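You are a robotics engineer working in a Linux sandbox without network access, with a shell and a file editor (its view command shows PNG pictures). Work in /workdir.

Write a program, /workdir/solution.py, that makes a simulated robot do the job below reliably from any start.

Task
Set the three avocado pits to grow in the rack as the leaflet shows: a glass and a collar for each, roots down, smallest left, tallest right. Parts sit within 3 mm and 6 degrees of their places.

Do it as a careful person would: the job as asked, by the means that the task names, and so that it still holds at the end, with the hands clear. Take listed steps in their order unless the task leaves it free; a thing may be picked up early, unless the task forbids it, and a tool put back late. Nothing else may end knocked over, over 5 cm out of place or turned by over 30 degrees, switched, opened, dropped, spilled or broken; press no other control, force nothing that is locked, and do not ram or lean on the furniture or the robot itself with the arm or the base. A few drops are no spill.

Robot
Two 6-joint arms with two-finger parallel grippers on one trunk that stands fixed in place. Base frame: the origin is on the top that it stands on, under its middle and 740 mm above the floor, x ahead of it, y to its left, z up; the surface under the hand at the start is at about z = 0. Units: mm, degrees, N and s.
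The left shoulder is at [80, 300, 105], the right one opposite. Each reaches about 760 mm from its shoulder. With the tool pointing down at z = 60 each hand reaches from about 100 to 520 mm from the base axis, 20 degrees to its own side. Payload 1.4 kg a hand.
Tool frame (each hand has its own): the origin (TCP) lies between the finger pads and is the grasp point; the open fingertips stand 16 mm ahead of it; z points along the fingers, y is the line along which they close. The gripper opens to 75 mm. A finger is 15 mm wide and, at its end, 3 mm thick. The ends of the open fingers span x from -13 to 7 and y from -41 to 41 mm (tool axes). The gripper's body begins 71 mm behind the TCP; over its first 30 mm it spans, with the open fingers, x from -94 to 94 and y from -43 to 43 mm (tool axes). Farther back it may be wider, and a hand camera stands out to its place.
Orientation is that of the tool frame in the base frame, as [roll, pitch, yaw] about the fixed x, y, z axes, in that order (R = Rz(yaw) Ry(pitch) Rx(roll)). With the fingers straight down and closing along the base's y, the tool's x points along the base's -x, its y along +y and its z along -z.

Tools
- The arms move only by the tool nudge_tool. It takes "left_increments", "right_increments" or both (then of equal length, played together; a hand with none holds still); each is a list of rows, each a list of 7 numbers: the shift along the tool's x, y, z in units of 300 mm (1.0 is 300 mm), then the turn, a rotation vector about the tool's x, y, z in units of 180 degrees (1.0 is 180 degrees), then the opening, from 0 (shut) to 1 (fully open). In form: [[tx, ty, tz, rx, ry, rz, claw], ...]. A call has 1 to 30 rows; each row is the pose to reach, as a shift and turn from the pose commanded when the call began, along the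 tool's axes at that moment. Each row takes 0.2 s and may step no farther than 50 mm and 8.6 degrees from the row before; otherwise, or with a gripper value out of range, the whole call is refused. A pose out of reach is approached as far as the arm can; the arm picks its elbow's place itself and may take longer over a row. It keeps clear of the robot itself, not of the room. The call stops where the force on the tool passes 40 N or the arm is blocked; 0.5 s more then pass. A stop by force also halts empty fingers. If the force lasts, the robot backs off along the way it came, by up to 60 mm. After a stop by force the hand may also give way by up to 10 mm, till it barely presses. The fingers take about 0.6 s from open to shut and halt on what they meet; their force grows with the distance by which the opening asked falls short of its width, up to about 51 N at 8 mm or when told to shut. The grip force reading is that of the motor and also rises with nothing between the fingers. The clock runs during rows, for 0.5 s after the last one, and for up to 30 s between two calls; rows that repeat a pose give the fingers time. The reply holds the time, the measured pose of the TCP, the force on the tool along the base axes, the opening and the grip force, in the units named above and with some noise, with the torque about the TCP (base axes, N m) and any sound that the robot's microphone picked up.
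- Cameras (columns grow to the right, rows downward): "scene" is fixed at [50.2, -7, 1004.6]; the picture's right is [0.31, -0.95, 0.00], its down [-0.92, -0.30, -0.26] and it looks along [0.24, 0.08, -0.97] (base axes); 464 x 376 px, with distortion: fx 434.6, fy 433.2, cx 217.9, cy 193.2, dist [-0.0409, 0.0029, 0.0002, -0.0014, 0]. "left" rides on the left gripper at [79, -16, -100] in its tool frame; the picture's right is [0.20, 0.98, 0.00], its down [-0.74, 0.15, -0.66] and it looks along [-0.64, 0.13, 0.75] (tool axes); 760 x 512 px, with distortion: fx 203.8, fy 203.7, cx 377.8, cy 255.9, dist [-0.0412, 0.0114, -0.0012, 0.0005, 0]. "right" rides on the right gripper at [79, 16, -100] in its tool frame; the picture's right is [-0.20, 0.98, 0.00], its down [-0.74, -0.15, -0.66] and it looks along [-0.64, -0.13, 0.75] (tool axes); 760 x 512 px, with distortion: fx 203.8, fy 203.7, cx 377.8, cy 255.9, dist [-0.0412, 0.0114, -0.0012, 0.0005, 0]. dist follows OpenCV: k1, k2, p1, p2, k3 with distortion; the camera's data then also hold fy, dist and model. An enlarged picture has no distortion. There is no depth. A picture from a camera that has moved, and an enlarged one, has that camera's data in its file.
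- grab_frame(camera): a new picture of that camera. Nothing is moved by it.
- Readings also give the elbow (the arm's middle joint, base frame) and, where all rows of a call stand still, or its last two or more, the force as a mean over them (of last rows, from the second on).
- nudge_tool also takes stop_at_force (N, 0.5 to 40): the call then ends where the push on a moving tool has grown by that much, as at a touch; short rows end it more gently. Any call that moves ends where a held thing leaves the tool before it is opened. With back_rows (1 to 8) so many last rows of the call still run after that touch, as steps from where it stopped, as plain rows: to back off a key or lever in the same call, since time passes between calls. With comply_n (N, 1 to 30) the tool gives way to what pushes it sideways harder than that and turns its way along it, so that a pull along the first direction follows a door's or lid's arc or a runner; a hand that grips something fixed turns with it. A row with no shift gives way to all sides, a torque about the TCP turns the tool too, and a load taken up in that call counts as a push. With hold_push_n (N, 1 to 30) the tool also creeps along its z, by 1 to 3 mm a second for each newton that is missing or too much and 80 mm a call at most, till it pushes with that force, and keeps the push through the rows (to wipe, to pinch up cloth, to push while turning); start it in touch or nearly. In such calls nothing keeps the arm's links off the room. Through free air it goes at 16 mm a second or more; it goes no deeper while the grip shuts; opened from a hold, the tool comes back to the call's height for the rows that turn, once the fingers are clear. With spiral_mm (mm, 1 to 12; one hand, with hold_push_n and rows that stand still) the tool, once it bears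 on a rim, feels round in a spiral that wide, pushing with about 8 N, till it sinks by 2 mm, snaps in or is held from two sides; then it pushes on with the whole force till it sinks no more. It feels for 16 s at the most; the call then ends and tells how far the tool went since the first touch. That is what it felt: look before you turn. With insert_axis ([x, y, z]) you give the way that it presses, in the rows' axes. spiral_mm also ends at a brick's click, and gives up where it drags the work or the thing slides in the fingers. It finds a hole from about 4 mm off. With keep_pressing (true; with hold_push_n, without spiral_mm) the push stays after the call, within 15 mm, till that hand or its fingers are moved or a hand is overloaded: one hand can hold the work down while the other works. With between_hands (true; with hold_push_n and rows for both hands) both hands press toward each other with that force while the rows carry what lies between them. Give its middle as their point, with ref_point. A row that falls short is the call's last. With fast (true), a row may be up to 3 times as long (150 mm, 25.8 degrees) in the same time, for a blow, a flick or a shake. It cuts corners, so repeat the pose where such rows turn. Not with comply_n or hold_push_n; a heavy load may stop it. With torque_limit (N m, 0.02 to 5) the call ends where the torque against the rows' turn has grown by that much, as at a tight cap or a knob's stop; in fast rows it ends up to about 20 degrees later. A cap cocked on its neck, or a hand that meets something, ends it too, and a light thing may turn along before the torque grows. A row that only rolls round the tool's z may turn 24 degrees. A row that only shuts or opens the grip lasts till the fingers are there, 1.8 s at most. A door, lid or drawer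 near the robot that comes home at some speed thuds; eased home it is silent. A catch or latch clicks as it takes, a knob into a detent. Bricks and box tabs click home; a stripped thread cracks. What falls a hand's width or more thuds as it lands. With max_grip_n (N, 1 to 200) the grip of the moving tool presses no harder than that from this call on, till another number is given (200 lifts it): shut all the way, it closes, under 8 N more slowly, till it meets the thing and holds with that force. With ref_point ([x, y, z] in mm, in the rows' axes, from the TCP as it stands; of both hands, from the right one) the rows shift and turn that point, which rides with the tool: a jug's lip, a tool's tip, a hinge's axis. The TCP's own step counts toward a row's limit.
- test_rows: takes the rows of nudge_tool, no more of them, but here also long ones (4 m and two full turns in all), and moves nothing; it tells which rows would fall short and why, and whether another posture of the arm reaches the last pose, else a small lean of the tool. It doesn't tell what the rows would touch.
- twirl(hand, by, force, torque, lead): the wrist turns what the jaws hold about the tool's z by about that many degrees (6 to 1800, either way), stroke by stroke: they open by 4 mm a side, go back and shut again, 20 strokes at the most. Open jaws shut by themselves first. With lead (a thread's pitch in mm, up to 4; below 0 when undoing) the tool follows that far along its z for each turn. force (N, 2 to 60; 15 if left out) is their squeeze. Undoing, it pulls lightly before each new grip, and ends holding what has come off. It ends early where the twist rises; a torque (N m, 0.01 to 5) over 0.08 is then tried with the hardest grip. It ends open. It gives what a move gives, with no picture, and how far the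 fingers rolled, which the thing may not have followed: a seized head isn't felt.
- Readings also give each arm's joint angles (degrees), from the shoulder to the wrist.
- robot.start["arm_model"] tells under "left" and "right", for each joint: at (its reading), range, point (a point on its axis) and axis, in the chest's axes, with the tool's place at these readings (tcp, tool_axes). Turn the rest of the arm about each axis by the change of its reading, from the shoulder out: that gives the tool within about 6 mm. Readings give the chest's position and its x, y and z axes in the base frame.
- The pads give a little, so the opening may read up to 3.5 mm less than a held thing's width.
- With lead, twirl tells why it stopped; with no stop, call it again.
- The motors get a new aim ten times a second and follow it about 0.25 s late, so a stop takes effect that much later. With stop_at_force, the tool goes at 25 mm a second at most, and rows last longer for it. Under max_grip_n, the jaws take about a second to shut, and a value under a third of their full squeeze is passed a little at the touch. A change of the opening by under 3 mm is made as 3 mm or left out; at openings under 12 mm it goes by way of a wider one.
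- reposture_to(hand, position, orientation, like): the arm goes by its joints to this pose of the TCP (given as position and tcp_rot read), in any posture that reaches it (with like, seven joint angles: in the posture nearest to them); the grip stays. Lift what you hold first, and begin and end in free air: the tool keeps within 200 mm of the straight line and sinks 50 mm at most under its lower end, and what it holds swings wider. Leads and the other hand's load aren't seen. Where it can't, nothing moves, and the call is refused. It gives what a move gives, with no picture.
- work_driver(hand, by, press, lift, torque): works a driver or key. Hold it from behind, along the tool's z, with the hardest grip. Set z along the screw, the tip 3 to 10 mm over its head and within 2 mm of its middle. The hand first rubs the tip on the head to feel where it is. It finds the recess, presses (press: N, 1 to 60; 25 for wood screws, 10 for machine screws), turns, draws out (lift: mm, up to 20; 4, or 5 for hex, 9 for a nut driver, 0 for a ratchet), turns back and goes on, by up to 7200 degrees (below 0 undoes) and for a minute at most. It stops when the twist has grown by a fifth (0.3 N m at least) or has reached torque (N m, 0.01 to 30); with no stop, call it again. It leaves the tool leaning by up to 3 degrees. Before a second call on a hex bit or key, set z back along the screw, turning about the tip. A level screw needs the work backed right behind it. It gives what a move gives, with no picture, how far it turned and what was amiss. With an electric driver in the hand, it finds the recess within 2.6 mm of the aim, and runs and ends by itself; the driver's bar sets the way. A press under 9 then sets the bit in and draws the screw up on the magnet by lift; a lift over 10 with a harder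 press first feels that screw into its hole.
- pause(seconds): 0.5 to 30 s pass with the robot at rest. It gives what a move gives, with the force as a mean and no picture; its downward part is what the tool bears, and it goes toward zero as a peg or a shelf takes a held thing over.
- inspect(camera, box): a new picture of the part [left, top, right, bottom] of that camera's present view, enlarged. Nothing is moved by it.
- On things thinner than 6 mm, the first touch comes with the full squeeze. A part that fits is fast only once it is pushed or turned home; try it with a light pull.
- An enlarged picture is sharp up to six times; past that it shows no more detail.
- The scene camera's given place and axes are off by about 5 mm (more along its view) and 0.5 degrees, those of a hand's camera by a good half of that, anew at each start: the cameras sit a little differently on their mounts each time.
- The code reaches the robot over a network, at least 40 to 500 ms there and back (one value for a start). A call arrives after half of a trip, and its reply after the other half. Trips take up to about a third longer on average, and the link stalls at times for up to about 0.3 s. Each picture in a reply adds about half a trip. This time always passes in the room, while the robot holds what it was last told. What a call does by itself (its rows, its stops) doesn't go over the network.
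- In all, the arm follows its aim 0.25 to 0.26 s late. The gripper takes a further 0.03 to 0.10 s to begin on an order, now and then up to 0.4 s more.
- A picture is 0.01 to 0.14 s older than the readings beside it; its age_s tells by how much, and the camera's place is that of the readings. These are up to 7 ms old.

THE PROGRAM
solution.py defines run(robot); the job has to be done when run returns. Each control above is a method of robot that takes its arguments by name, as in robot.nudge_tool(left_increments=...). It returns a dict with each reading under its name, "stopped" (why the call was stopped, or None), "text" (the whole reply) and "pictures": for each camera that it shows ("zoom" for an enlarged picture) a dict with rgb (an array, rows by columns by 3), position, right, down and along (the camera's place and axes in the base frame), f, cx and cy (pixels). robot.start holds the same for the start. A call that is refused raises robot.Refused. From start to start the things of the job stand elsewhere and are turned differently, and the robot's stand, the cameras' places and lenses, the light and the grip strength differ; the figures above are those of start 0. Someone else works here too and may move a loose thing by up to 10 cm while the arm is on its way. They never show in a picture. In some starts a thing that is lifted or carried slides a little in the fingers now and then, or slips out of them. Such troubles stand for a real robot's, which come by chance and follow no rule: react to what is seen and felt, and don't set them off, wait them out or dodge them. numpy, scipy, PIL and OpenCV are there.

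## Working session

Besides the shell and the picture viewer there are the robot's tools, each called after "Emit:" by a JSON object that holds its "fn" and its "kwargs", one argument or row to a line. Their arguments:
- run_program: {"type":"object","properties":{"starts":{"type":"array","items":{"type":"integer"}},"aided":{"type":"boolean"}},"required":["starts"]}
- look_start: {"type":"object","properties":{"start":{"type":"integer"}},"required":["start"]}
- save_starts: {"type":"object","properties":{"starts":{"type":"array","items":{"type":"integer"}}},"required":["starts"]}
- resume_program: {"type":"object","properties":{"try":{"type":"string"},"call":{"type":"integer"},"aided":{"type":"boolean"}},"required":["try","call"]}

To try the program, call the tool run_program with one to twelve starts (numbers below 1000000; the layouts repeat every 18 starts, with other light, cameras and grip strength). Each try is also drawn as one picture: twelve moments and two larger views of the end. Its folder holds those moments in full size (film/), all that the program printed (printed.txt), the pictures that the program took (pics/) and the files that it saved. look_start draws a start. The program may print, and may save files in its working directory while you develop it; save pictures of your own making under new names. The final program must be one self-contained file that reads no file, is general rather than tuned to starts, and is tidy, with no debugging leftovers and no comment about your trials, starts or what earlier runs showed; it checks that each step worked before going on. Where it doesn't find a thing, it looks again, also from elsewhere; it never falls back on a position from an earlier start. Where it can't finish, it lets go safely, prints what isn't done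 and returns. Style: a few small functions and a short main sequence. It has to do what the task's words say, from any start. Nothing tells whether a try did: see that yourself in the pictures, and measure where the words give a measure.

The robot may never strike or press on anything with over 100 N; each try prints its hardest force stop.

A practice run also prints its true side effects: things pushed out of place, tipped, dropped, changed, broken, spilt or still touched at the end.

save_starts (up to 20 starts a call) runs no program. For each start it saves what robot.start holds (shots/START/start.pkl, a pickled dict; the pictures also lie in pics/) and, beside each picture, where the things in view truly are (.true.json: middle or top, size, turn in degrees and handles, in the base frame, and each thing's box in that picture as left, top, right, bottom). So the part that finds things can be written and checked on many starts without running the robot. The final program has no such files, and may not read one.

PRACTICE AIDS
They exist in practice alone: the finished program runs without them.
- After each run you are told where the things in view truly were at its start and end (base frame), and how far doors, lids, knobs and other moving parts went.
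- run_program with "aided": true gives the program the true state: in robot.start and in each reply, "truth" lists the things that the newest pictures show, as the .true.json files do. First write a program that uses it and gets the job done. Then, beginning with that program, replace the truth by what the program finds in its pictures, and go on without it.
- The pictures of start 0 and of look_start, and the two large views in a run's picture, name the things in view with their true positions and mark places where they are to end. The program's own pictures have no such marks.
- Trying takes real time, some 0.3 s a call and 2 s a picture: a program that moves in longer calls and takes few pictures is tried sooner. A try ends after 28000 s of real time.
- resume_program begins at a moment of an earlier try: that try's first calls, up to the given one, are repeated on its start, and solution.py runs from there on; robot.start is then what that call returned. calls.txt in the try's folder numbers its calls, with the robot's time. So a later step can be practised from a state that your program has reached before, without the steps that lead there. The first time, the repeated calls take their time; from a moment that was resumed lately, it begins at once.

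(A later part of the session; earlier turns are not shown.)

View /workdir/view/a.png

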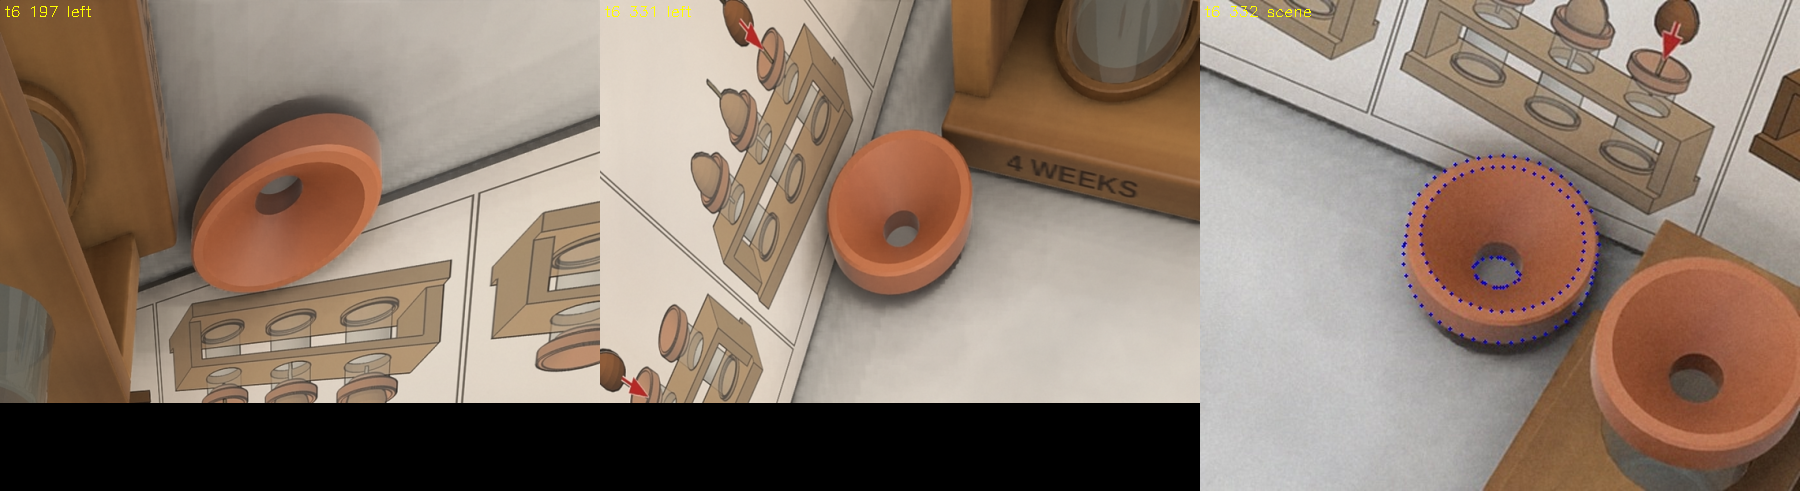

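```bash
cd /workdir && wc -l src/*.py && cat src/50_cell.py
```

```text
   30 src/00_head.py
   61 src/10_pose.py
  198 src/20_shape.py
  249 src/30_arm.py
  192 src/40_pic.py
  252 src/50_cell.py
  161 src/60_look.py
  257 src/70_find.py
  380 src/80_job.py
 1780 total
# --------------------------------------------------------------------- the cell

# grips: tool poses in the part's frame, the best first. offers: grips that leave room
# for the other hand's. width, force: the gap and the squeeze when it is held. seat:
# the height of its place in the rack. depth: how far it goes in from where it enters.
Kind = namedtuple("Kind", "name shape grips offers width force seat depth")


def grips_at(height, leans, contact=(0, 0, 0)):
    """Tool poses that bring a point between the pads to this height on a part's axis."""
    return list(slide(Z, height) @ turn(Y, 180 - np.array(leans)) @ inverse(shift(contact)))


def pit_kind(name, root_end, stem_end, leafy=False):
    spare = grips_at(2, [-90, 105, -75, -105, 120, -60, -120, 135], (0.5, 0, 11))
    askew = [grip @ turn(Z, angle) for grip in spare[:5] for angle in (-25, 25)]
    grips = grips_at(0.5, [75, 82, 67, 90, 60], (7, 0, 10)) + spare + askew
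    return Kind(name, pit_shape(root_end, stem_end, leafy), grips, [], 36, 15, 129, -4 - root_end)


def kinds_in_order():
    """The kind of part for each step of the leaflet."""
    grips = (grips_at(85, [30, 40, 20, 10, 0]) + grips_at(81, [50, 60, 70, 78], (0, 0, 4))
             + grips_at(60, [55, 45, 65], (0, 0, 6)))
    offers = (grips_at(40, [-90, 110, -110, 130, -130, -70], (0, 0, 6))
              + grips_at(28, [90, 75, -50], (0, 0, 6)) + grips_at(58, [-90, -110, 120], (0, 0, 6))
              + grips_at(5, [180, 160, -160]))
    glass = Kind("glass", glass_shape(), grips, offers, 40, 30, RACK_FLOOR, RACK_TOP - RACK_FLOOR)
    grips = grips_at(18, [16, 24, 8, 0, 32, 40], (-2, 0, 4))
    offers = grips_at(17.5, [180, 160, -160, 135, -135, 110, -110, -90], (0.5, 0, 12))
    collar = Kind("collar", collar_shape(), grips, offers, 54, 30, 101, 9)
    return [glass] * 3 + [collar] * 3 + [
        pit_kind("split pit", -44, 25.8), pit_kind("budding pit", -60, 47.8),
        pit_kind("leafy pit", -79, 71.5, leafy=True)]


class Part(Thing):
    def __init__(self, estimate, kind):
        super().__init__(estimate, kind.name, kind.shape)
        self.kind, self.is_pit, self.taken_from = kind, kind.shape.colour == SEED, None


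BEARINGS = around(1, 0)[::3]
PATIENCE = 7


class Cell:
    """The robot, and all that is known about the things around it.

    placed: the part for each step that is done. heading: the way along the rack from left
    to right. extent: for each bearing, how far out the job's things have been seen.
    setbacks: how many there have been since a step was last done.
    """

    def __init__(self, robot):
        self.robot, self.estimate = robot, Estimate()
        self.random = np.random.default_rng(0)
        self.arms = [Arm(self.estimate, name, robot.start) for name in ("left", "right")]
        self.scene = Camera(self.estimate, "scene", robot.start)
        self.rack = Thing(self.estimate, "rack", rack_shape())
        self.leaflet = Thing(self.estimate, "leaflet", leaflet_shape())
        self.parts = [Part(self.estimate, kind) for kind in kinds_in_order()]
        self.placed, self.heading, self.setbacks = {}, None, 0
        self.extent = np.full(len(BEARINGS), -1000.0)

    def other(self, arm):
        return self.arms[arm is self.arms[0]]

    def things(self, but=None):
        return [thing for thing in [self.rack, self.leaflet] + self.parts
                if thing.known and thing is not but]

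    def lost(self):
        return [thing for thing in [self.rack] + self.parts if not thing.known]

    def seeking(self):
        return bool(self.lost()) and self.setbacks <= PATIENCE

    def lose(self, thing):
        if any(arm.held is thing for arm in self.arms):
            return
        for part in self.parts:
            if part.is_pit and part.carrier is thing:
                self.lose(part)
        thing.forget()
        self.placed = {step: part for step, part in self.placed.items() if part is not thing}

    def open_steps(self):
        return [step for step in range(len(self.parts)) if step not in self.placed]

    def place(self, step):
        """Where the part of this step belongs."""
        along = HOLE_PITCH * (step % 3 - 1)
        return self.rack.pose() @ shift((along, 0, self.parts[step].kind.seat))

    def bearer(self, step):
        """What centres the part of this step: a pit's collar, or else the rack."""
        return self.placed.get(step - 3, self.rack) if self.parts[step].is_pit else self.rack


# ----------------------------------------------------------------- keeping clear

LOST_HEIGHT, CLUTTER_HEIGHT, BARE_AROUND, OPEN_AROUND = 130, 50, 45, 180
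PARKED = np.array([0, -20, 58, 66, 90, 0])


def trunk_distance(points):
    """Distance to the trunk, and to the room around the plates that the arms stand on."""
    trunk = length(points[..., :2]) - np.where(points[..., Z] < 130, 55, 30)
    return np.minimum(trunk, box_distance(np.abs(points), (60, 300, 0), (36, 100, 32)) - 18)


def unknown_distance(cell, points):
    """Distance to what may be around the job's area: low clutter, and walls farther off."""
    out = points @ BEARINGS.T
    clutter = np.maximum(points[..., Z] - CLUTTER_HEIGHT, BARE_AROUND + (cell.extent - out).min(-1))
    spanned = np.max([cell.extent] + [BEARINGS @ arm.foot[:3, 3] for arm in cell.arms], 0)
    ahead_and_aside = [0, 4, 12]
    return np.minimum(clutter, OPEN_AROUND + (spanned - out)[..., ahead_and_aside].min(-1))


def lost_distance(cell, points):
    """Distance to where a lost thing may stand: anywhere on the table or on the rack."""
    distance = points[..., Z] - LOST_HEIGHT
    if not cell.rack.known:
        return distance
    from_rack = moved(inverse(cell.rack.pose()), points)
    return np.minimum(distance, box_distance(from_rack, (0, 0, 100), (130, 45, LOST_HEIGHT)))


def room_around(cell, points, but=None):
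    return np.min([points[..., Z], trunk_distance(points), unknown_distance(cell, points)]
                  + [thing.distance(points) for thing in cell.things(but)], 0)


def clearances(cell, arm, joints, gap, part=None):
    """Room around each sphere of the arm and its load, at these joint readings.

    With a part given, it is the room for handling that part with the other arm parked.
    """
    centres, radii = arm.balls(joints, gap)
    upper, hand = len(np.vstack(LINK_BALLS[:2])), len(np.vstack(LINK_BALLS))
    if arm.held and not part:
        pose = arm.links(joints)[-1] @ inverse(arm.pose()) @ arm.held.pose()
        centres = np.concatenate([centres, moved(pose, arm.held.shape.balls[:, :3])], -2)
        radii = np.r_[radii, arm.held.shape.balls[:, 3]]
    other = cell.other(arm)
    apart = ball_distance(centres, *other.balls(PARKED if part else other.joints, FULL_GAP))
    room = np.minimum(room_around(cell, centres, part or arm.held), apart - (40 if part else 15))
    own = ball_distance(centres[..., hand:, :], centres[..., :upper, :], radii[:upper])
    room[..., hand:] = np.minimum(room[..., hand:], own - 15)
    if cell.seeking():
        lost = lost_distance(cell, centres[..., upper:, :])
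        room[..., upper:] = np.minimum(room[..., upper:], lost)
    return (room - radii)[..., len(LINK_BALLS[0]):]


def subdivided(corners, count):
    return np.vstack([corners[0]] + [np.linspace(start, end, count + 1)[1:]
                                     for start, end in zip(corners, corners[1:])])


def is_clear(cell, arm, corners, distance):
    """Whether a path keeps this distance, or gains it where its ends have less."""
    joints = subdivided(corners, 12)
    if joint_margin(joints).min() < min(2, joint_margin(joints[0])):
        return False
    room = clearances(cell, arm, joints, arm.felt_gap)
    way = np.r_[0, np.cumsum(length(np.diff(joints, axis=0)))][:, None]
    wanted = np.minimum(room[0] + way / 2, room[-1] + (way[-1] - way) / 2) - 3
    return np.all(room >= np.minimum(wanted, distance))


def route(cell, arm, goal):
    """Corners of a free path to these joint readings: straight, or bent at random."""
    straight = arm.joints + np.outer([0, 0.15, 0.85, 1], goal - arm.joints)
    for distance, size in product((25, 12), np.linspace(0, 40, 300)):
        bends = size * (cell.random.normal(size=6) + 0.4 * cell.random.normal(size=(2, 6)))
        corners = straight + np.pad(bends * (0.5, 1, 1, 1, 0.7, 0.5), ((1, 1), (0, 0)))
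        if is_clear(cell, arm, corners, distance):
            return corners
    raise Blocked(f"no free path for the {arm.name} arm")


# ----------------------------------------------------------------------- moving

def send(cell, arm, readings, **options):
    """Move through these tool readings in one call; tells why it stopped early."""
    twists = twist_between(arm.reading, np.array(readings)) / spread(300, 180)
    rows = np.c_[twists, np.full(len(twists), arm.gap / FULL_GAP)].tolist()
    try:
        reply = cell.robot.nudge_tool(**{arm.name + "_increments": rows}, **options)
    except cell.robot.Refused as refusal:
        raise Setback(f"a move was refused: {refusal}") from refusal
    arm.read(reply)
    return reply["stopped"] or next((key for key in reply if "out of reach" in key), None)


def follow(cell, arm, corners, pace):
    """Move along a path in joint space at about this many mm a row."""
    joints = subdivided(corners, 200)
    readings = arm.reading_at(joints)
    steps = twist_between(readings[:-1], readings[1:])
    rows = np.r_[0, np.cumsum(np.maximum(length(steps[:, :3]) / pace, length(steps[:, 3:]) / 6))]
    marks = np.linspace(0, rows[-1], int(rows[-1]) + 2)[1:]
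    chosen = np.r_[np.searchsorted(rows, marks), -1]
    for part in np.array_split(chosen, len(chosen) // 30 + 1):
        stopped = send(cell, arm, readings[part])
        if stopped or length(twist_between(arm.reading, readings[part[-1]])) > 25:
            raise Setback(f"the {arm.name} arm fell short: {stopped}")


def glide(cell, arm, tool, pace=15):
    """Move the tool straight to this pose."""
    start = arm.pose()
    line = start @ from_twist(np.outer(np.linspace(0, 1, 6), twist_between(start, tool)))
    joints = arm.solve(line[1:])
    if joint_margin(joints).min() < -1:
        raise Setback(f"a pose is out of the {arm.name} arm's reach")
    follow(cell, arm, np.vstack([arm.joints, joints]), pace)


def settle(cell, arm, tool, tolerance, point=(0, 0, 0)):
    """Glide until a point that rides on the tool is this near to where it belongs.

    Each move ends a little at random, so a small tolerance takes many.
    """
    shortfall = np.zeros(3)
    for attempt in range(25):
        if length((moved(arm.pose(), [point]) - moved(tool, [point])) / tolerance)[0] < 1:
            return
        aim = arm.pose() @ from_twist(twist_between(arm.pose(), tool) * (0.7 if attempt else 1))
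        glide(cell, arm, aim)
        shortfall += (aim - arm.pose())[:3, 3]
        if length(shortfall) > 10:
            raise Setback(f"something holds the {arm.name} hand up")


def travel(cell, arm, joints):
    follow(cell, arm, route(cell, arm, joints), 30)


def park(cell, arm):
    if length(arm.joints - PARKED) > 5:
        travel(cell, arm, PARKED)


def set_fingers(cell, arm, gap, **options):
    arm.gap = gap
    send(cell, arm, [arm.reading] * 5, **options)
```

```bash
cd /workdir && cat src/70_find.py
```

```text
# ---------------------------------------------------------------------- finding

TABLE = np.mgrid[20:720:6, -750:750:6, 0:1].reshape(3, -1).T.astype(float)
ON_RACK = np.mgrid[-126:127:6, -30:31:6, RACK_TOP:111:14].reshape(3, -1).T
RAISED, LOOKOUT = np.array([(0, -10, 85, 72, 90, 0), (0, -15, 80, 82, 60, 80)])
ON_TABLE, PROPPED = np.array([4, 4, 0.3, 0.5, 0.5, 5]), spread(4, 8)


def mask_known(cell, picture):
    """Which pixels show neither an arm nor a thing that has been found."""
    mask, eye = np.ones(picture.rgb.shape[:2], np.float32), inverse(picture.pose)
    for thing in cell.things(but=cell.leaflet):
        seen = moved(eye, outline_points(thing))
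        if np.all(seen[:, Z] > 0):
            hull = cv2.convexHull(picture.project(seen).astype(np.int32))
            cv2.fillConvexPoly(mask, hull, 0)
    for centres, radii in picture.arm_balls:
        for centre, radius in zip(moved(eye, centres), radii):
            if centre[Z] > radius + 25:
                size = int(radius * picture.focal[0] / centre[Z])
                cv2.circle(mask, picture.project(centre).astype(int).tolist(), size, 0, -1)
    return cv2.erode(mask, np.ones((5, 5)))


def likeness(picture, colour):
    """How well each pixel has this hue and about this strength of colour, from 0 to 1."""
    tint = chroma(cv2.blur(picture.rgb, (3, 3))) @ (1, 1j) / complex(*colour[:2])
    return (passes(np.abs(tint) / 0.35) * (1 - passes(np.abs(tint) / 2))
            * (1 - passes(np.abs(np.angle(tint)) / (0.6 if colour == GLASS else 0.22))))


def marks(shape):
    """Some points just within a shape's edges, and as many just outside them."""
    edges = shape.edges
    chosen = np.flatnonzero((edges.colours == shape.colour).all(1))
    chosen = np.random.default_rng(0).permutation(chosen)[:100]
    points, outward = edges.points[chosen], unit(edges.normals[chosen].sum(1))
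    return np.vstack([points + step * outward for step in (-4, max(8, np.ptp(points) / 10))])


def likely_poses(cell, pictures, shape, fallen=False):
    """For each spot where the pictures agree on the shape's colour, its best poses there."""
    rests, spots = shape.rests, TABLE
    if fallen and cell.rack.known:
        rests, spots = [*rests, *shape.falls], np.vstack([spots, moved(cell.rack.pose(), ON_RACK)])
    if cell.leaflet.known:
        spots = spots[cell.leaflet.distance(spots) > 0]
    layers = [np.dstack([likeness(picture, shape.colour), np.ones(picture.size[::-1])])
              * mask_known(cell, picture)[..., None] for picture in pictures]

    def coloured(points):
        total = 0
        for picture, layer in zip(pictures, layers):
            pixels = picture.project(moved(inverse(picture.pose), points)).astype(np.float32)
            total += cv2.remap(layer, pixels, None, cv2.INTER_NEAREST).mean(1)
        return total[:, 0] / (total[:, 1] + 0.2)

    points, scores = marks(shape), np.zeros((len(rests), len(spots)))
    for score, rest in zip(scores, rests):
        inside, outside = np.split(moved(rest, points), 2)
        likely = coloured(spots[:, None] + inside[:6]) > 0.3
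        if likely.any():
            score[likely] = (coloured(spots[likely, None] + inside)
                             - coloured(spots[likely, None] + outside))
    while scores.max() > 0.15:
        near = length(spots - spots[scores.max(0).argmax()]) < 36
        yield [shift(spots[np.argmax(score * near)]) @ rests[index]
               for index in np.argsort(-scores[:, near].max(1))
               if (score := scores[index])[near].max() > 0.8 * scores.max()]
        scores[:, near] = 0


def best_cameras(cell, points):
    """The two cameras that have the nearest, steepest and freest sight of these points."""
    def merit(camera):
        eye, seen = camera.pose()[:3, 3], moved(inverse(camera.pose()), points)
        shown = camera.view.contains(camera.view.project(seen)) & ~hidden_from(cell, eye, points)
        return shown.mean() ** 3 * camera.view.focal[0] * eye[Z] / length(seen.mean(0)) ** 2
    return sorted(cameras_of(cell), key=merit)[:0:-1]


def support(fit):
    """How many more pieces of outline speak for a fit than against it."""
    return fit.count * (fit.share - 2 * (1 - fit.share))


def freedom_at(rest):
    return PROPPED if round(tilt(rest)) % 90 or rest[Z, 3] > 91 else ON_TABLE


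def evidence_for(cell, picture, thing, pose):
    """The support for a lost thing near this pose; a propped pose needs more."""
    camera = picture.camera

    def seen_pose():
        return inverse(camera.pose()) @ thing.pose()

    thing.put(pose, 1.5 * freedom_at(pose))
    keep_heading(cell)
    jacobian = cell.estimate.jacobian(seen_pose, np.r_[camera.blocks(), thing.block])
    fit = fit_outline(picture, thing.shape, seen_pose(), cell.estimate.spread_of(jacobian),
                      hidden_in(cell, camera, thing))
    thing.local = None
    return support(fit) - 0.15 * fit.count * (freedom_at(pose) is PROPPED)


def identify(cell, things, poses, carrier=None):
    """Look closely at a spot, and put there the one of these things that fits, if one does."""
    points = moved(np.array(poses), things[-1].shape.edges.points[::40]).reshape(-1, 3)
    pictures = [picture for camera in best_cameras(cell, points[::len(poses)])
                if (picture := close_picture(cell, camera, points, 30))]
    guesses = list(product({thing.name: thing for thing in things}.values(), poses))
    evidence = [sum(evidence_for(cell, picture, thing, pose) for picture in pictures)
                for thing, pose in guesses]
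    if max(evidence) > 40:
        thing, pose = guesses[np.argmax(evidence)]
        thing.put(pose, freedom_at(pose), carrier)
        keep_heading(cell)
        if any([observe(cell, picture, thing) for picture in pictures]):
            cell.extent = np.maximum(cell.extent, (outline_points(thing) @ BEARINGS.T).max(0))
        else:
            thing.forget()


def find(cell, pictures, colour):
    """Seek the lost things of a colour where it shows, and then in their places in the rack."""
    def lost():
        return [thing for thing in cell.lost() if thing.shape.colour == colour]
    fallen = any(thing.last_seen is not None for thing in lost())
    for poses in islice(likely_poses(cell, pictures, lost()[0].shape, fallen), len(lost()) + 2):
        if lost():
            identify(cell, lost(), poses)
    if cell.heading is not None and cell.rack.known:
        for step in cell.open_steps():
            if lost() and cell.parts[step].shape.colour == colour:
                identify(cell, lost(), [cell.place(step)], cell.bearer(step))


def check_ends(cell, camera, glass):
    """Make sure from close by which end of a glass is open."""
    picture = close_picture(cell, camera, outline_points(glass), 15)
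    poses = glass.pose() @ [np.eye(4), slide(Z, 2 * glass.shape.middle) @ turn(Y, 180)]
    as_thought, reversed_ = (
        support(fit_outline(picture, glass.shape, inverse(camera.pose()) @ pose,
                            np.diag(spread(0.5, 0.5) ** 2), hidden_in(cell, camera, glass)))
        for pose in poses)
    if reversed_ > as_thought:
        glass.put(poses[1], glass.freedom, glass.carrier)
        raise Setback("the glass is the other way round")


def overview(cell, camera):
    """A wide picture, with the camera's place checked against the rack."""
    if cell.rack.known and look(cell, camera, [cell.rack], 50) == [False]:
        keep_track(cell)
    picture = Picture(cell.robot.grab_frame(camera=camera.name)["pictures"][camera.name], camera)
    picture.arm_balls = [arm.balls(arm.joints, arm.felt_gap) for arm in cell.arms]
    return picture


def first_look(cell):
    """Raise both hands, and find the rack and the leaflet."""
    for swing in (0, -20, 20):
        for arm in cell.arms:
            follow(cell, arm, np.array([arm.joints, RAISED, (swing, *LOOKOUT[1:])]), 30)
        if not cell.rack.known:
            find(cell, [overview(cell, camera) for camera in cameras_of(cell)], WOOD)
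        if cell.rack.known:
            pictures = [overview(cell, camera) for camera in cameras_of(cell)]
            for poses in likely_poses(cell, pictures, cell.leaflet.shape):
                cell.leaflet.put(poses[0], ON_TABLE)
                return
    raise Setback("the rack and its leaflet aren't to be seen")


def search(cell):
    """Look over the table, from ever other places, until all things are found."""
    pictures = []
    for scatter, slant in ((10, 10), (40, 50), (80, 10), (100, 50), (100, 10), (140, 10)):
        for arm in cell.arms:
            target = cell.lost()[0].last_seen
            if target is None:
                target = cell.rack.pose()[:3, 3] + (0, 170 * arm.side, 0)
            target = target + cell.random.normal(0, scatter, 3) * (1, 1, 0)
            eye = cell.random.normal(viewpoint(arm, target, 380, slant), scatter)
            go_and_face(cell, arm, target + around(150, 20)[::4], eye)
        pictures += [overview(cell, camera) for camera in cameras_of(cell)]
        for colour in (WOOD, SEED, CLAY, GLASS):
            wanted = any(thing.shape.colour == colour for thing in cell.lost())
            if wanted and (cell.rack.known or colour == WOOD):
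                find(cell, pictures[-6:], colour)
        if not cell.lost():
            return
    raise Setback(f"the {cell.lost()[0].name} isn't to be seen")


def keep_heading(cell):
    """The rack's outline is the same both ways round; turn its frame to the known heading."""
    if cell.heading is not None and cell.rack.known and cell.heading @ cell.rack.pose()[:3, X] < 0:
        cell.rack.local = cell.rack.local @ turn(Z, 180)


def lettering(cell, picture, side):
    """Above zero if the rack's base is much more streaked under the holes than between them.

    It is zero where that side is hidden, too far off or seen too much edge on.
    """
    x, z = np.meshgrid(np.arange(-126, 126, 0.5), np.arange(7, 15))
    points = moved(cell.rack.pose(), np.stack([x, np.full(x.shape, 45 * side), z], -1))
    seen = moved(inverse(picture.camera.pose()), points)
    strip = np.log(picture.sample(picture.project(seen)).sum(-1) + 1)
    streaks = np.mean((ndimage.gaussian_filter(strip, 1)
                       - ndimage.gaussian_filter(strip, (1, 6))) ** 2, 0)
    covered, _ = hidden_in(cell, picture.camera)(seen[4])
    shown = picture.contains(picture.project(seen[4])) & ~covered
    off_hole = np.abs((x[0] + HOLE_PITCH / 2) % HOLE_PITCH - HOLE_PITCH / 2)
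    under, between = shown & (off_hole < 22), shown & (off_hole > 33)
    to_eye = picture.pose[:3, 3] - points.mean((0, 1))
    facing = side * cell.rack.pose()[:3, Y] @ unit(to_eye)
    if under.sum() < 80 or between.sum() < 25 or facing < max(0.25, length(to_eye) / 1100):
        return 0
    return np.log(np.median(streaks[under]) / np.median(streaks[between])) - 1.2


def read_side(cell, side):
    """Look at one long side of the rack; tells how much it looks lettered."""
    strip = moved(cell.rack.pose(), [(x, 47 * side, 11) for x in range(-120, 121, 20)])
    eye = moved(cell.rack.pose(), [(0, 220 * side, 200)])[0] + cell.random.normal(0, 20, 3)
    arm = min(cell.arms, key=lambda arm: length(arm.reading_at(RAISED)[:3, 3] - eye))
    go_and_face(cell, arm, strip, eye)
    picture = close_picture(cell, arm.camera, outline_points(cell.rack), 25)
    return lettering(cell, picture, side) if observe(cell, picture, cell.rack) else 0


def find_heading(cell):
    """Left and right are as seen from the rack's labelled side."""
    evidence = 0
    for _ in range(3):
        evidence += read_side(cell, -1) - read_side(cell, 1)
        if abs(evidence) > 1:
            cell.heading = np.sign(evidence) * cell.rack.pose()[:3, X]
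            keep_heading(cell)
            return
        keep_track(cell)
    raise Setback("the rack's labels aren't to be seen")


def find_all(cell):
    if not cell.leaflet.known:
        first_look(cell)
    if cell.lost():
        search(cell)
    if cell.heading is None:
        find_heading(cell)
    keep_track(cell)
```

```bash
cd /workdir && cat src/80_job.py
```

```text
# --------------------------------------------------------------- choosing grips

AZIMUTHS = turn(Z, np.arange(0, 360, 10))
STANDOFF, HOVER, LIFT = 65, 30, 60
MEETING_POINT = (330, 0, 280)

# grip: the tool pose in the part's frame. rest: where it is put down on its way, if it is.
Plan = namedtuple("Plan", "cost arm part grip rest", defaults=[None])


def stance_costs(cell, arm, part, tools):
    """How tight it is to pass through all these tool poses; inf where it can't be done.

    Till the part is in the fingers something is kept in reserve, but less after setbacks.
    """
    joints = arm.solve(np.array(tools))
    margin, reserve = joint_margin(joints).min(0), 0 if arm.held else 3 / (1 + cell.setbacks)
    able, costs = margin > 1 + 2 * reserve, np.full(margin.shape, np.inf)
    room = clearances(cell, arm, joints[:, able], open_gap(part), part).min(0)
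    tightness = np.exp(-room / 10).sum(-1) + 40 / margin[able] + (joints[0, able, 0] / 45) ** 2
    costs[able] = np.where(room.min(-1) > reserve - 3, tightness, np.inf)
    return costs


def open_gap(part):
    return part.kind.width + 14


def backed_off(tool):
    return slide(Z, 15) @ tool @ slide(Z, -55)


def picking_costs(cell, arm, part, tools):
    passed = [tools @ slide(Z, -short) for short in (0, STANDOFF / 2, STANDOFF)]
    return stance_costs(cell, arm, part, passed + [slide(Z, LIFT) @ tools])


def lifting_costs(cell, arm, part, start, grips):
    """The picking costs of those grips from which the part's weight doesn't twist it."""
    levers = (start @ grips - start @ slide(Z, part.shape.middle))[..., :2, 3]
    return np.where(length(levers) < 22, picking_costs(cell, arm, part, start @ grips), np.inf)


def placing_costs(cell, arm, part, tools):
    passed = [slide(Z, height) @ tools for height in (0, part.kind.depth + HOVER)]
    return stance_costs(cell, arm, part, passed + [backed_off(tools)])


def cheapest(plans):
    return min(plans, key=lambda plan: plan.cost)


def plan_move(cell, part, start, end=None):
    """The best way to take a part from one pose to another, turned any way about its axis.

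    Without an end it is taken for the other hand. After setbacks, chance has a say, so that
    other ways get tried.
    """
    plans = []
    for arm in cell.arms:
        grips = AZIMUTHS[:, None] @ (part.kind.offers if end is None else part.kind.grips)
        picking = lifting_costs(cell, arm, part, start, grips)
        costs = picking.min(0) + 0.7 * np.arange(len(grips[0]))
        if end is not None:
            costs += placing_costs(cell, arm, part, end @ grips).min(0)
        costs += cell.random.uniform(0, 2 * cell.setbacks, len(costs))
        best = np.argmin(costs)
        plans.append(Plan(costs[best], arm, part, grips[np.argmin(picking[:, best]), best]))
    return cheapest(plans)


def free_rests(cell, part):
    """Poses, in random order, in which a part can be left clear of the other things."""
    within = (TABLE @ BEARINGS.T < cell.extent - 25).all(1)
    for spot in cell.random.permutation(TABLE[within]):
        pose = shift(spot) @ cell.random.choice(part.shape.rests)
        centres = moved(pose, part.shape.balls[:, :3])
        if all(thing.distance(centres).min() > 45 for thing in cell.things(part)):
            yield pose


def plan_relay(cell, part, rest, place):
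    there = plan_move(cell, part, grip_frame(part), rest)
    return there._replace(cost=there.cost + plan_move(cell, part, rest, place).cost, rest=rest)


def grip_frame(part):
    """The frame for a part's grips; a pit in its collar is taken as if it stood upright."""
    return shift(part.pose()[:3, 3]) if part.is_pit and part.carrier else part.pose()


def plan_step(cell, step):
    """How to bring a part to its place or, failing that, to where it can be retaken."""
    kind, place = cell.parts[step].kind, cell.place(step)
    parts = [part for part in cell.parts if part.kind is kind and part not in cell.placed.values()]
    parts = [part for part in parts if part.carrier] or parts
    plan = cheapest(plan_move(cell, part, grip_frame(part), place) for part in parts)
    if plan.cost == np.inf:
        plan = cheapest([plan] + [plan_relay(cell, part, rest, place) for part in parts
                                  for rest in islice(free_rests(cell, part), 30)])
    if plan.cost == np.inf and kind.offers:
        plan = cheapest(plan_move(cell, part, grip_frame(part)) for part in parts)
    if plan.cost == np.inf:
        cell.lose(plan.part)
        raise Setback(f"no grip takes the {kind.name} to its place")
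    return plan


def plan_meeting(cell, giver, place):
    """A posture in which an arm offers its part to the other hand, and that hand's grip.

    The grip is one that suits the place or else one of the best for the table.
    """
    taker, part, postures = cell.other(giver), giver.held, random_postures(cell)
    grips = AZIMUTHS[:, None] @ part.kind.grips[:6]
    tools = giver.links(postures)[-1]
    poses = tools @ inverse(giver.pose()) @ part.pose()
    near = np.argsort(length(poses[:, :3, 3] - MEETING_POINT))[:300]
    costs = np.array([picking_costs(cell, taker, part, pose @ grips) for pose in poses[near]])
    costs += picking_costs(cell, giver, part, tools[near])[:, None, None]
    costs += np.minimum(placing_costs(cell, taker, part, place @ grips).min(0), range(30, 90, 10))
    for index, row in zip(near, costs):
        able = row < np.inf
        centres, radii = taker.balls(taker.solve(poses[index] @ grips[able]), open_gap(part))
        apart = ball_distance(centres, *giver.balls(postures[index], open_gap(part))) - radii
        row[able] += np.where(apart.min(-1) > 8, 3 * np.exp(-apart / 15).sum(-1), np.inf)
    if costs.min() == np.inf:
        raise Setback(f"the other hand can't take the {part.name}")
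    best = np.unravel_index(np.argmin(costs), costs.shape)
    return postures[near[best[0]]], grips[best[1:]]


# ---------------------------------------------------------- picking and placing

IN_HAND, SEATED, BEDDED = np.array([2, 1, 2, 3, 4, 3]), spread(1, 2), spread(0.2, 4)


def take_hold(cell, arm, part, grip):
    """Look, close in, look again and grip the part."""
    arm.gap = open_gap(part)
    travel(cell, arm, arm.solve(grip_frame(part) @ grip @ slide(Z, -STANDOFF)))
    keep_track(cell)
    for short, tolerance in ((35, 3), (6, 1.5)):
        if not (look(cell, arm.camera, [part])[0] or look_all_round(cell, [part])[0]):
            cell.lose(part)
            raise Setback(f"the {part.name} isn't where it was")
        if part.shape.colour == GLASS and part.last_seen is not None and not part.carrier:
            check_ends(cell, arm.camera, part)
        settle(cell, arm, grip_frame(part) @ grip @ slide(Z, -short), tolerance)
    settle(cell, arm, grip_frame(part) @ grip, 1)
    set_fingers(cell, arm, 0, max_grip_n=part.kind.force)
    check_hold(cell, arm, part)
    off_centre = (inverse(arm.pose()) @ grip_frame(part) @ grip)[Y, 3]
    part.put(shift(-off_centre * arm.pose()[:3, Y]) @ part.pose(), IN_HAND, arm)
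    arm.held = part


def pick(cell, arm, part, grip):
    lift = part.kind.depth + HOVER if part.carrier else LIFT
    park(cell, cell.other(arm))
    take_hold(cell, arm, part, grip)
    part.taken_from = part.pose()
    glide(cell, arm, slide(Z, lift) @ arm.pose())
    check_hold(cell, arm)
    look_all_round(cell, [part])


def hand_over(cell, giver, place):
    """Pass the held part to the other hand."""
    taker, part = cell.other(giver), giver.held
    posture, grip = plan_meeting(cell, giver, place)
    travel(cell, giver, posture)
    check_hold(cell, giver)
    take_hold(cell, taker, part, grip)
    giver.held = None
    set_fingers(cell, giver, open_gap(part))
    glide(cell, giver, giver.pose() @ slide(Z, -STANDOFF))
    park(cell, giver)
    check_hold(cell, taker)
    look_all_round(cell, [part])


def check_hold(cell, arm, part=None):
    part = part or arm.held
    if part and abs(arm.felt_gap - part.kind.width + 1) > 6:
        arm.held = None
        cell.lose(part)
        raise Setback(f"the {part.name} isn't in the fingers")


def tool_for(arm, pose, height=0):
    """The tool pose that brings the held part so high over this pose."""
    return slide(Z, height) @ pose @ inverse(arm.held.pose()) @ arm.pose()


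def held_costs(cell, arm, pose):
    """How tight it is to bring the held part to this pose, for each turn about its axis."""
    return placing_costs(cell, arm, arm.held, tool_for(arm, pose @ AZIMUTHS, 2))


def carry_over(cell, arm, pose):
    """Carry the held part over a pose; tells how it is turned about its axis there."""
    costs = held_costs(cell, arm, pose)
    if costs.min() == np.inf:
        raise Blocked(f"the {arm.held.name} can't be placed as it is held")
    azimuth = AZIMUTHS[np.argmin(costs)]
    travel(cell, arm, arm.solve(tool_for(arm, pose @ azimuth, arm.held.kind.depth + HOVER)))
    check_hold(cell, arm)
    return azimuth


def watch_from_side(cell, arm, seated):
    """Bring the other arm's camera to where it sees across the fingers that place a part."""
    other, part = cell.other(arm), arm.held
    points = moved(slide(Z, -HOVER) @ part.pose(), part.shape.balls[:, :3])
    across = unit(seated[:3, Y] * (1, 1, 0))
    across *= np.sign(across @ (other.foot - seated)[:3, 3])
    eye = points.mean(0) + 250 * across + (0, 0, 100)
    go_and_face(cell, other, points, eye, arm.solve(np.array([seated, backed_off(seated)])))


def put_in(cell, arm, step):
    """Carry the held part over its place, line it up by sight, lower it and let it go."""
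    part, kind = arm.held, arm.held.kind
    under = cell.bearer(step)
    azimuth = carry_over(cell, arm, cell.place(step))

    def seat():
        pose = cell.place(step)
        if part.is_pit:
            pose[:2, 3] = moved(under.pose(), [(0, 0, 15)])[0, :2]
        return pose @ azimuth

    def line_up(height, tolerance, reach):
        """Hold the part so high over its seat, truest at this reach below its origin."""
        check_hold(cell, arm)
        if not all(look_all_round(cell, [under, part])):
            keep_track(cell)
            raise Setback(f"the {part.name} and the {under.name} don't show as expected")
        point = moved(inverse(arm.pose()) @ part.pose(), [(0, 0, -reach)])[0]
        settle(cell, arm, tool_for(arm, seat(), height), (tolerance, tolerance, 1.5), point)

    watch_from_side(cell, arm, tool_for(arm, seat()))
    if under is not cell.rack:
        look_all_round(cell, [cell.rack])
    line_up(kind.depth + 8, 1.5, 0)
    if part.is_pit:
        line_up(kind.depth + 3, 1.2, kind.depth)
        lower(cell, arm, tool_for(arm, seat(), 10))
        line_up(4, 0.7, 0)
        bed_in(cell, arm, under, seat())
    else:
        line_up(kind.depth + 3, 0.5, 0)
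        lower(cell, arm, tool_for(arm, seat(), 2))
        let_go(cell, arm, seat(), SEATED, under)


def bed_in(cell, arm, collar, seat):
    """Let the collar's cone centre a pit before it is let go, or else it rolls askew."""
    over_rim = moved(inverse(collar.pose()) @ tool_for(arm, seat), [FINGERTIP])[0, Z] - COLLAR_TOP
    for press in (2.5, 1):
        glide(cell, arm, tool_for(arm, seat, max(0, 1.5 - over_rim) - press), 3)
    cell.estimate.loosen(collar.block, level_spread(0.7, 0))
    let_go(cell, arm, seat, BEDDED, collar)


def put_down(cell, arm, rest):
    """Leave the held part on the table."""
    rest = rest @ carry_over(cell, arm, rest)
    look_all_round(cell, [arm.held])
    lower(cell, arm, tool_for(arm, rest, 1))
    let_go(cell, arm, rest, ON_TABLE)


def lower(cell, arm, tool):
    """Go down slowly, and come back up if something is in the way."""
    start = arm.pose()
    way = twist_between(start, tool)
    shares = np.linspace(0, 1, min(int(length(way) / 4), 28) + 2)[1:]
    line = start @ from_twist(np.outer(shares, way))
    send(cell, arm, arm.reading_at(arm.solve(line)), stop_at_force=18)
    check_hold(cell, arm)
    if arm.pose()[Z, 3] - tool[Z, 3] > 4.5:
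        glide(cell, arm, slide(Z, HOVER) @ start)
        raise Setback(f"the {arm.held.name} doesn't go in")


def let_go(cell, arm, pose, freedom, carrier=None):
    part, arm.held = arm.held, None
    part.put(pose, freedom, carrier)
    set_fingers(cell, arm, open_gap(part))
    glide(cell, arm, backed_off(arm.pose()))


def sits_in_place(cell, part, step):
    """Whether a part is seen to sit in its place; in doubt, look from elsewhere."""
    points = moved(cell.place(step), part.shape.balls[:, :3]) + (0, 0, 30)
    for arm in (None, *cell.arms):
        if arm:
            go_and_face(cell, arm, points, viewpoint(arm, points.mean(0), 215, 68))
        seen = look_all_round(cell, [cell.bearer(step), part])[1]
        error = inverse(cell.place(step)) @ part.pose()
        doubt = np.sqrt(cell.estimate.covariance.diagonal()[part.block[3:5]].sum())
        if seen and length(error[:3, 3]) < 2.5 and tilt(error) + doubt < 5:
            return True
    if not seen:
        cell.lose(part)
    return False


# ---------------------------------------------------------------------- the job

def bring_part(cell, step):
    """Bring a part to this step's place and tell which, or bring one a stage nearer."""
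    for arm in cell.arms:
        if arm.held:
            park(cell, cell.other(arm))
            part = arm.held
            break
    else:
        _, arm, part, grip, rest = plan_step(cell, step)
        pick(cell, arm, part, grip)
        if rest is not None:
            put_down(cell, arm, rest)
            return None
    if part.kind.offers and held_costs(cell, arm, cell.place(step)).min() == np.inf:
        hand_over(cell, arm, cell.place(step))
        arm = cell.other(arm)
    put_in(cell, arm, step)
    return part


def do_step(cell, step):
    there = [part for part in cell.parts if part.kind is cell.parts[step].kind
             and length((part.pose() - cell.place(step))[:3, 3]) < 2.3 and tilt(part.pose()) < 3.5]
    part = there[0] if there else bring_part(cell, step)
    if part:
        if not sits_in_place(cell, part, step):
            raise Setback(f"the {part.name} doesn't sit in its place")
        cell.placed[step], cell.setbacks = part, 0


def empty_hand(cell, arm):
    """Leave what the hand holds on the table, open it and raise it."""
    with suppress(Setback):
        check_hold(cell, arm)
    if arm.held and not cell.seeking():
        rests = [*islice(free_rests(cell, arm.held), 100), arm.held.taken_from]
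        costs = [held_costs(cell, arm, rest).min() for rest in rests[:-1]] + [1e6]
        put_down(cell, arm, rests[np.argmin(costs)])
    if not arm.held and not arm.gap:
        set_fingers(cell, arm, FULL_GAP)
    for _ in range(int((165 - arm.pose()[Z, 3]) / 30)):
        glide(cell, arm, slide(Z, 30) @ arm.pose())


def withdraw(cell):
    """Leave both hands empty and parked, as far as that can be done."""
    for _, action, arm in product(range(2), (empty_hand, park), cell.arms):
        with suppress(Setback):
            action(cell, arm)


def run(robot):
    cell = Cell(robot)
    for _ in range(50):
        try:
            find_all(cell)
            do_step(cell, cell.open_steps()[0])
            if not cell.open_steps():
                withdraw(cell)
                keep_track(cell)
        except Setback as setback:
            print(f"Setback: {setback}.")
            cell.setbacks += 1
            withdraw(cell)
        if not cell.open_steps() or cell.setbacks > PATIENCE:
            break
    missing = [cell.parts[step].name for step in cell.open_steps()]
    print("Not in place: " + ", ".join(missing) if missing else "All parts are in place.")
```

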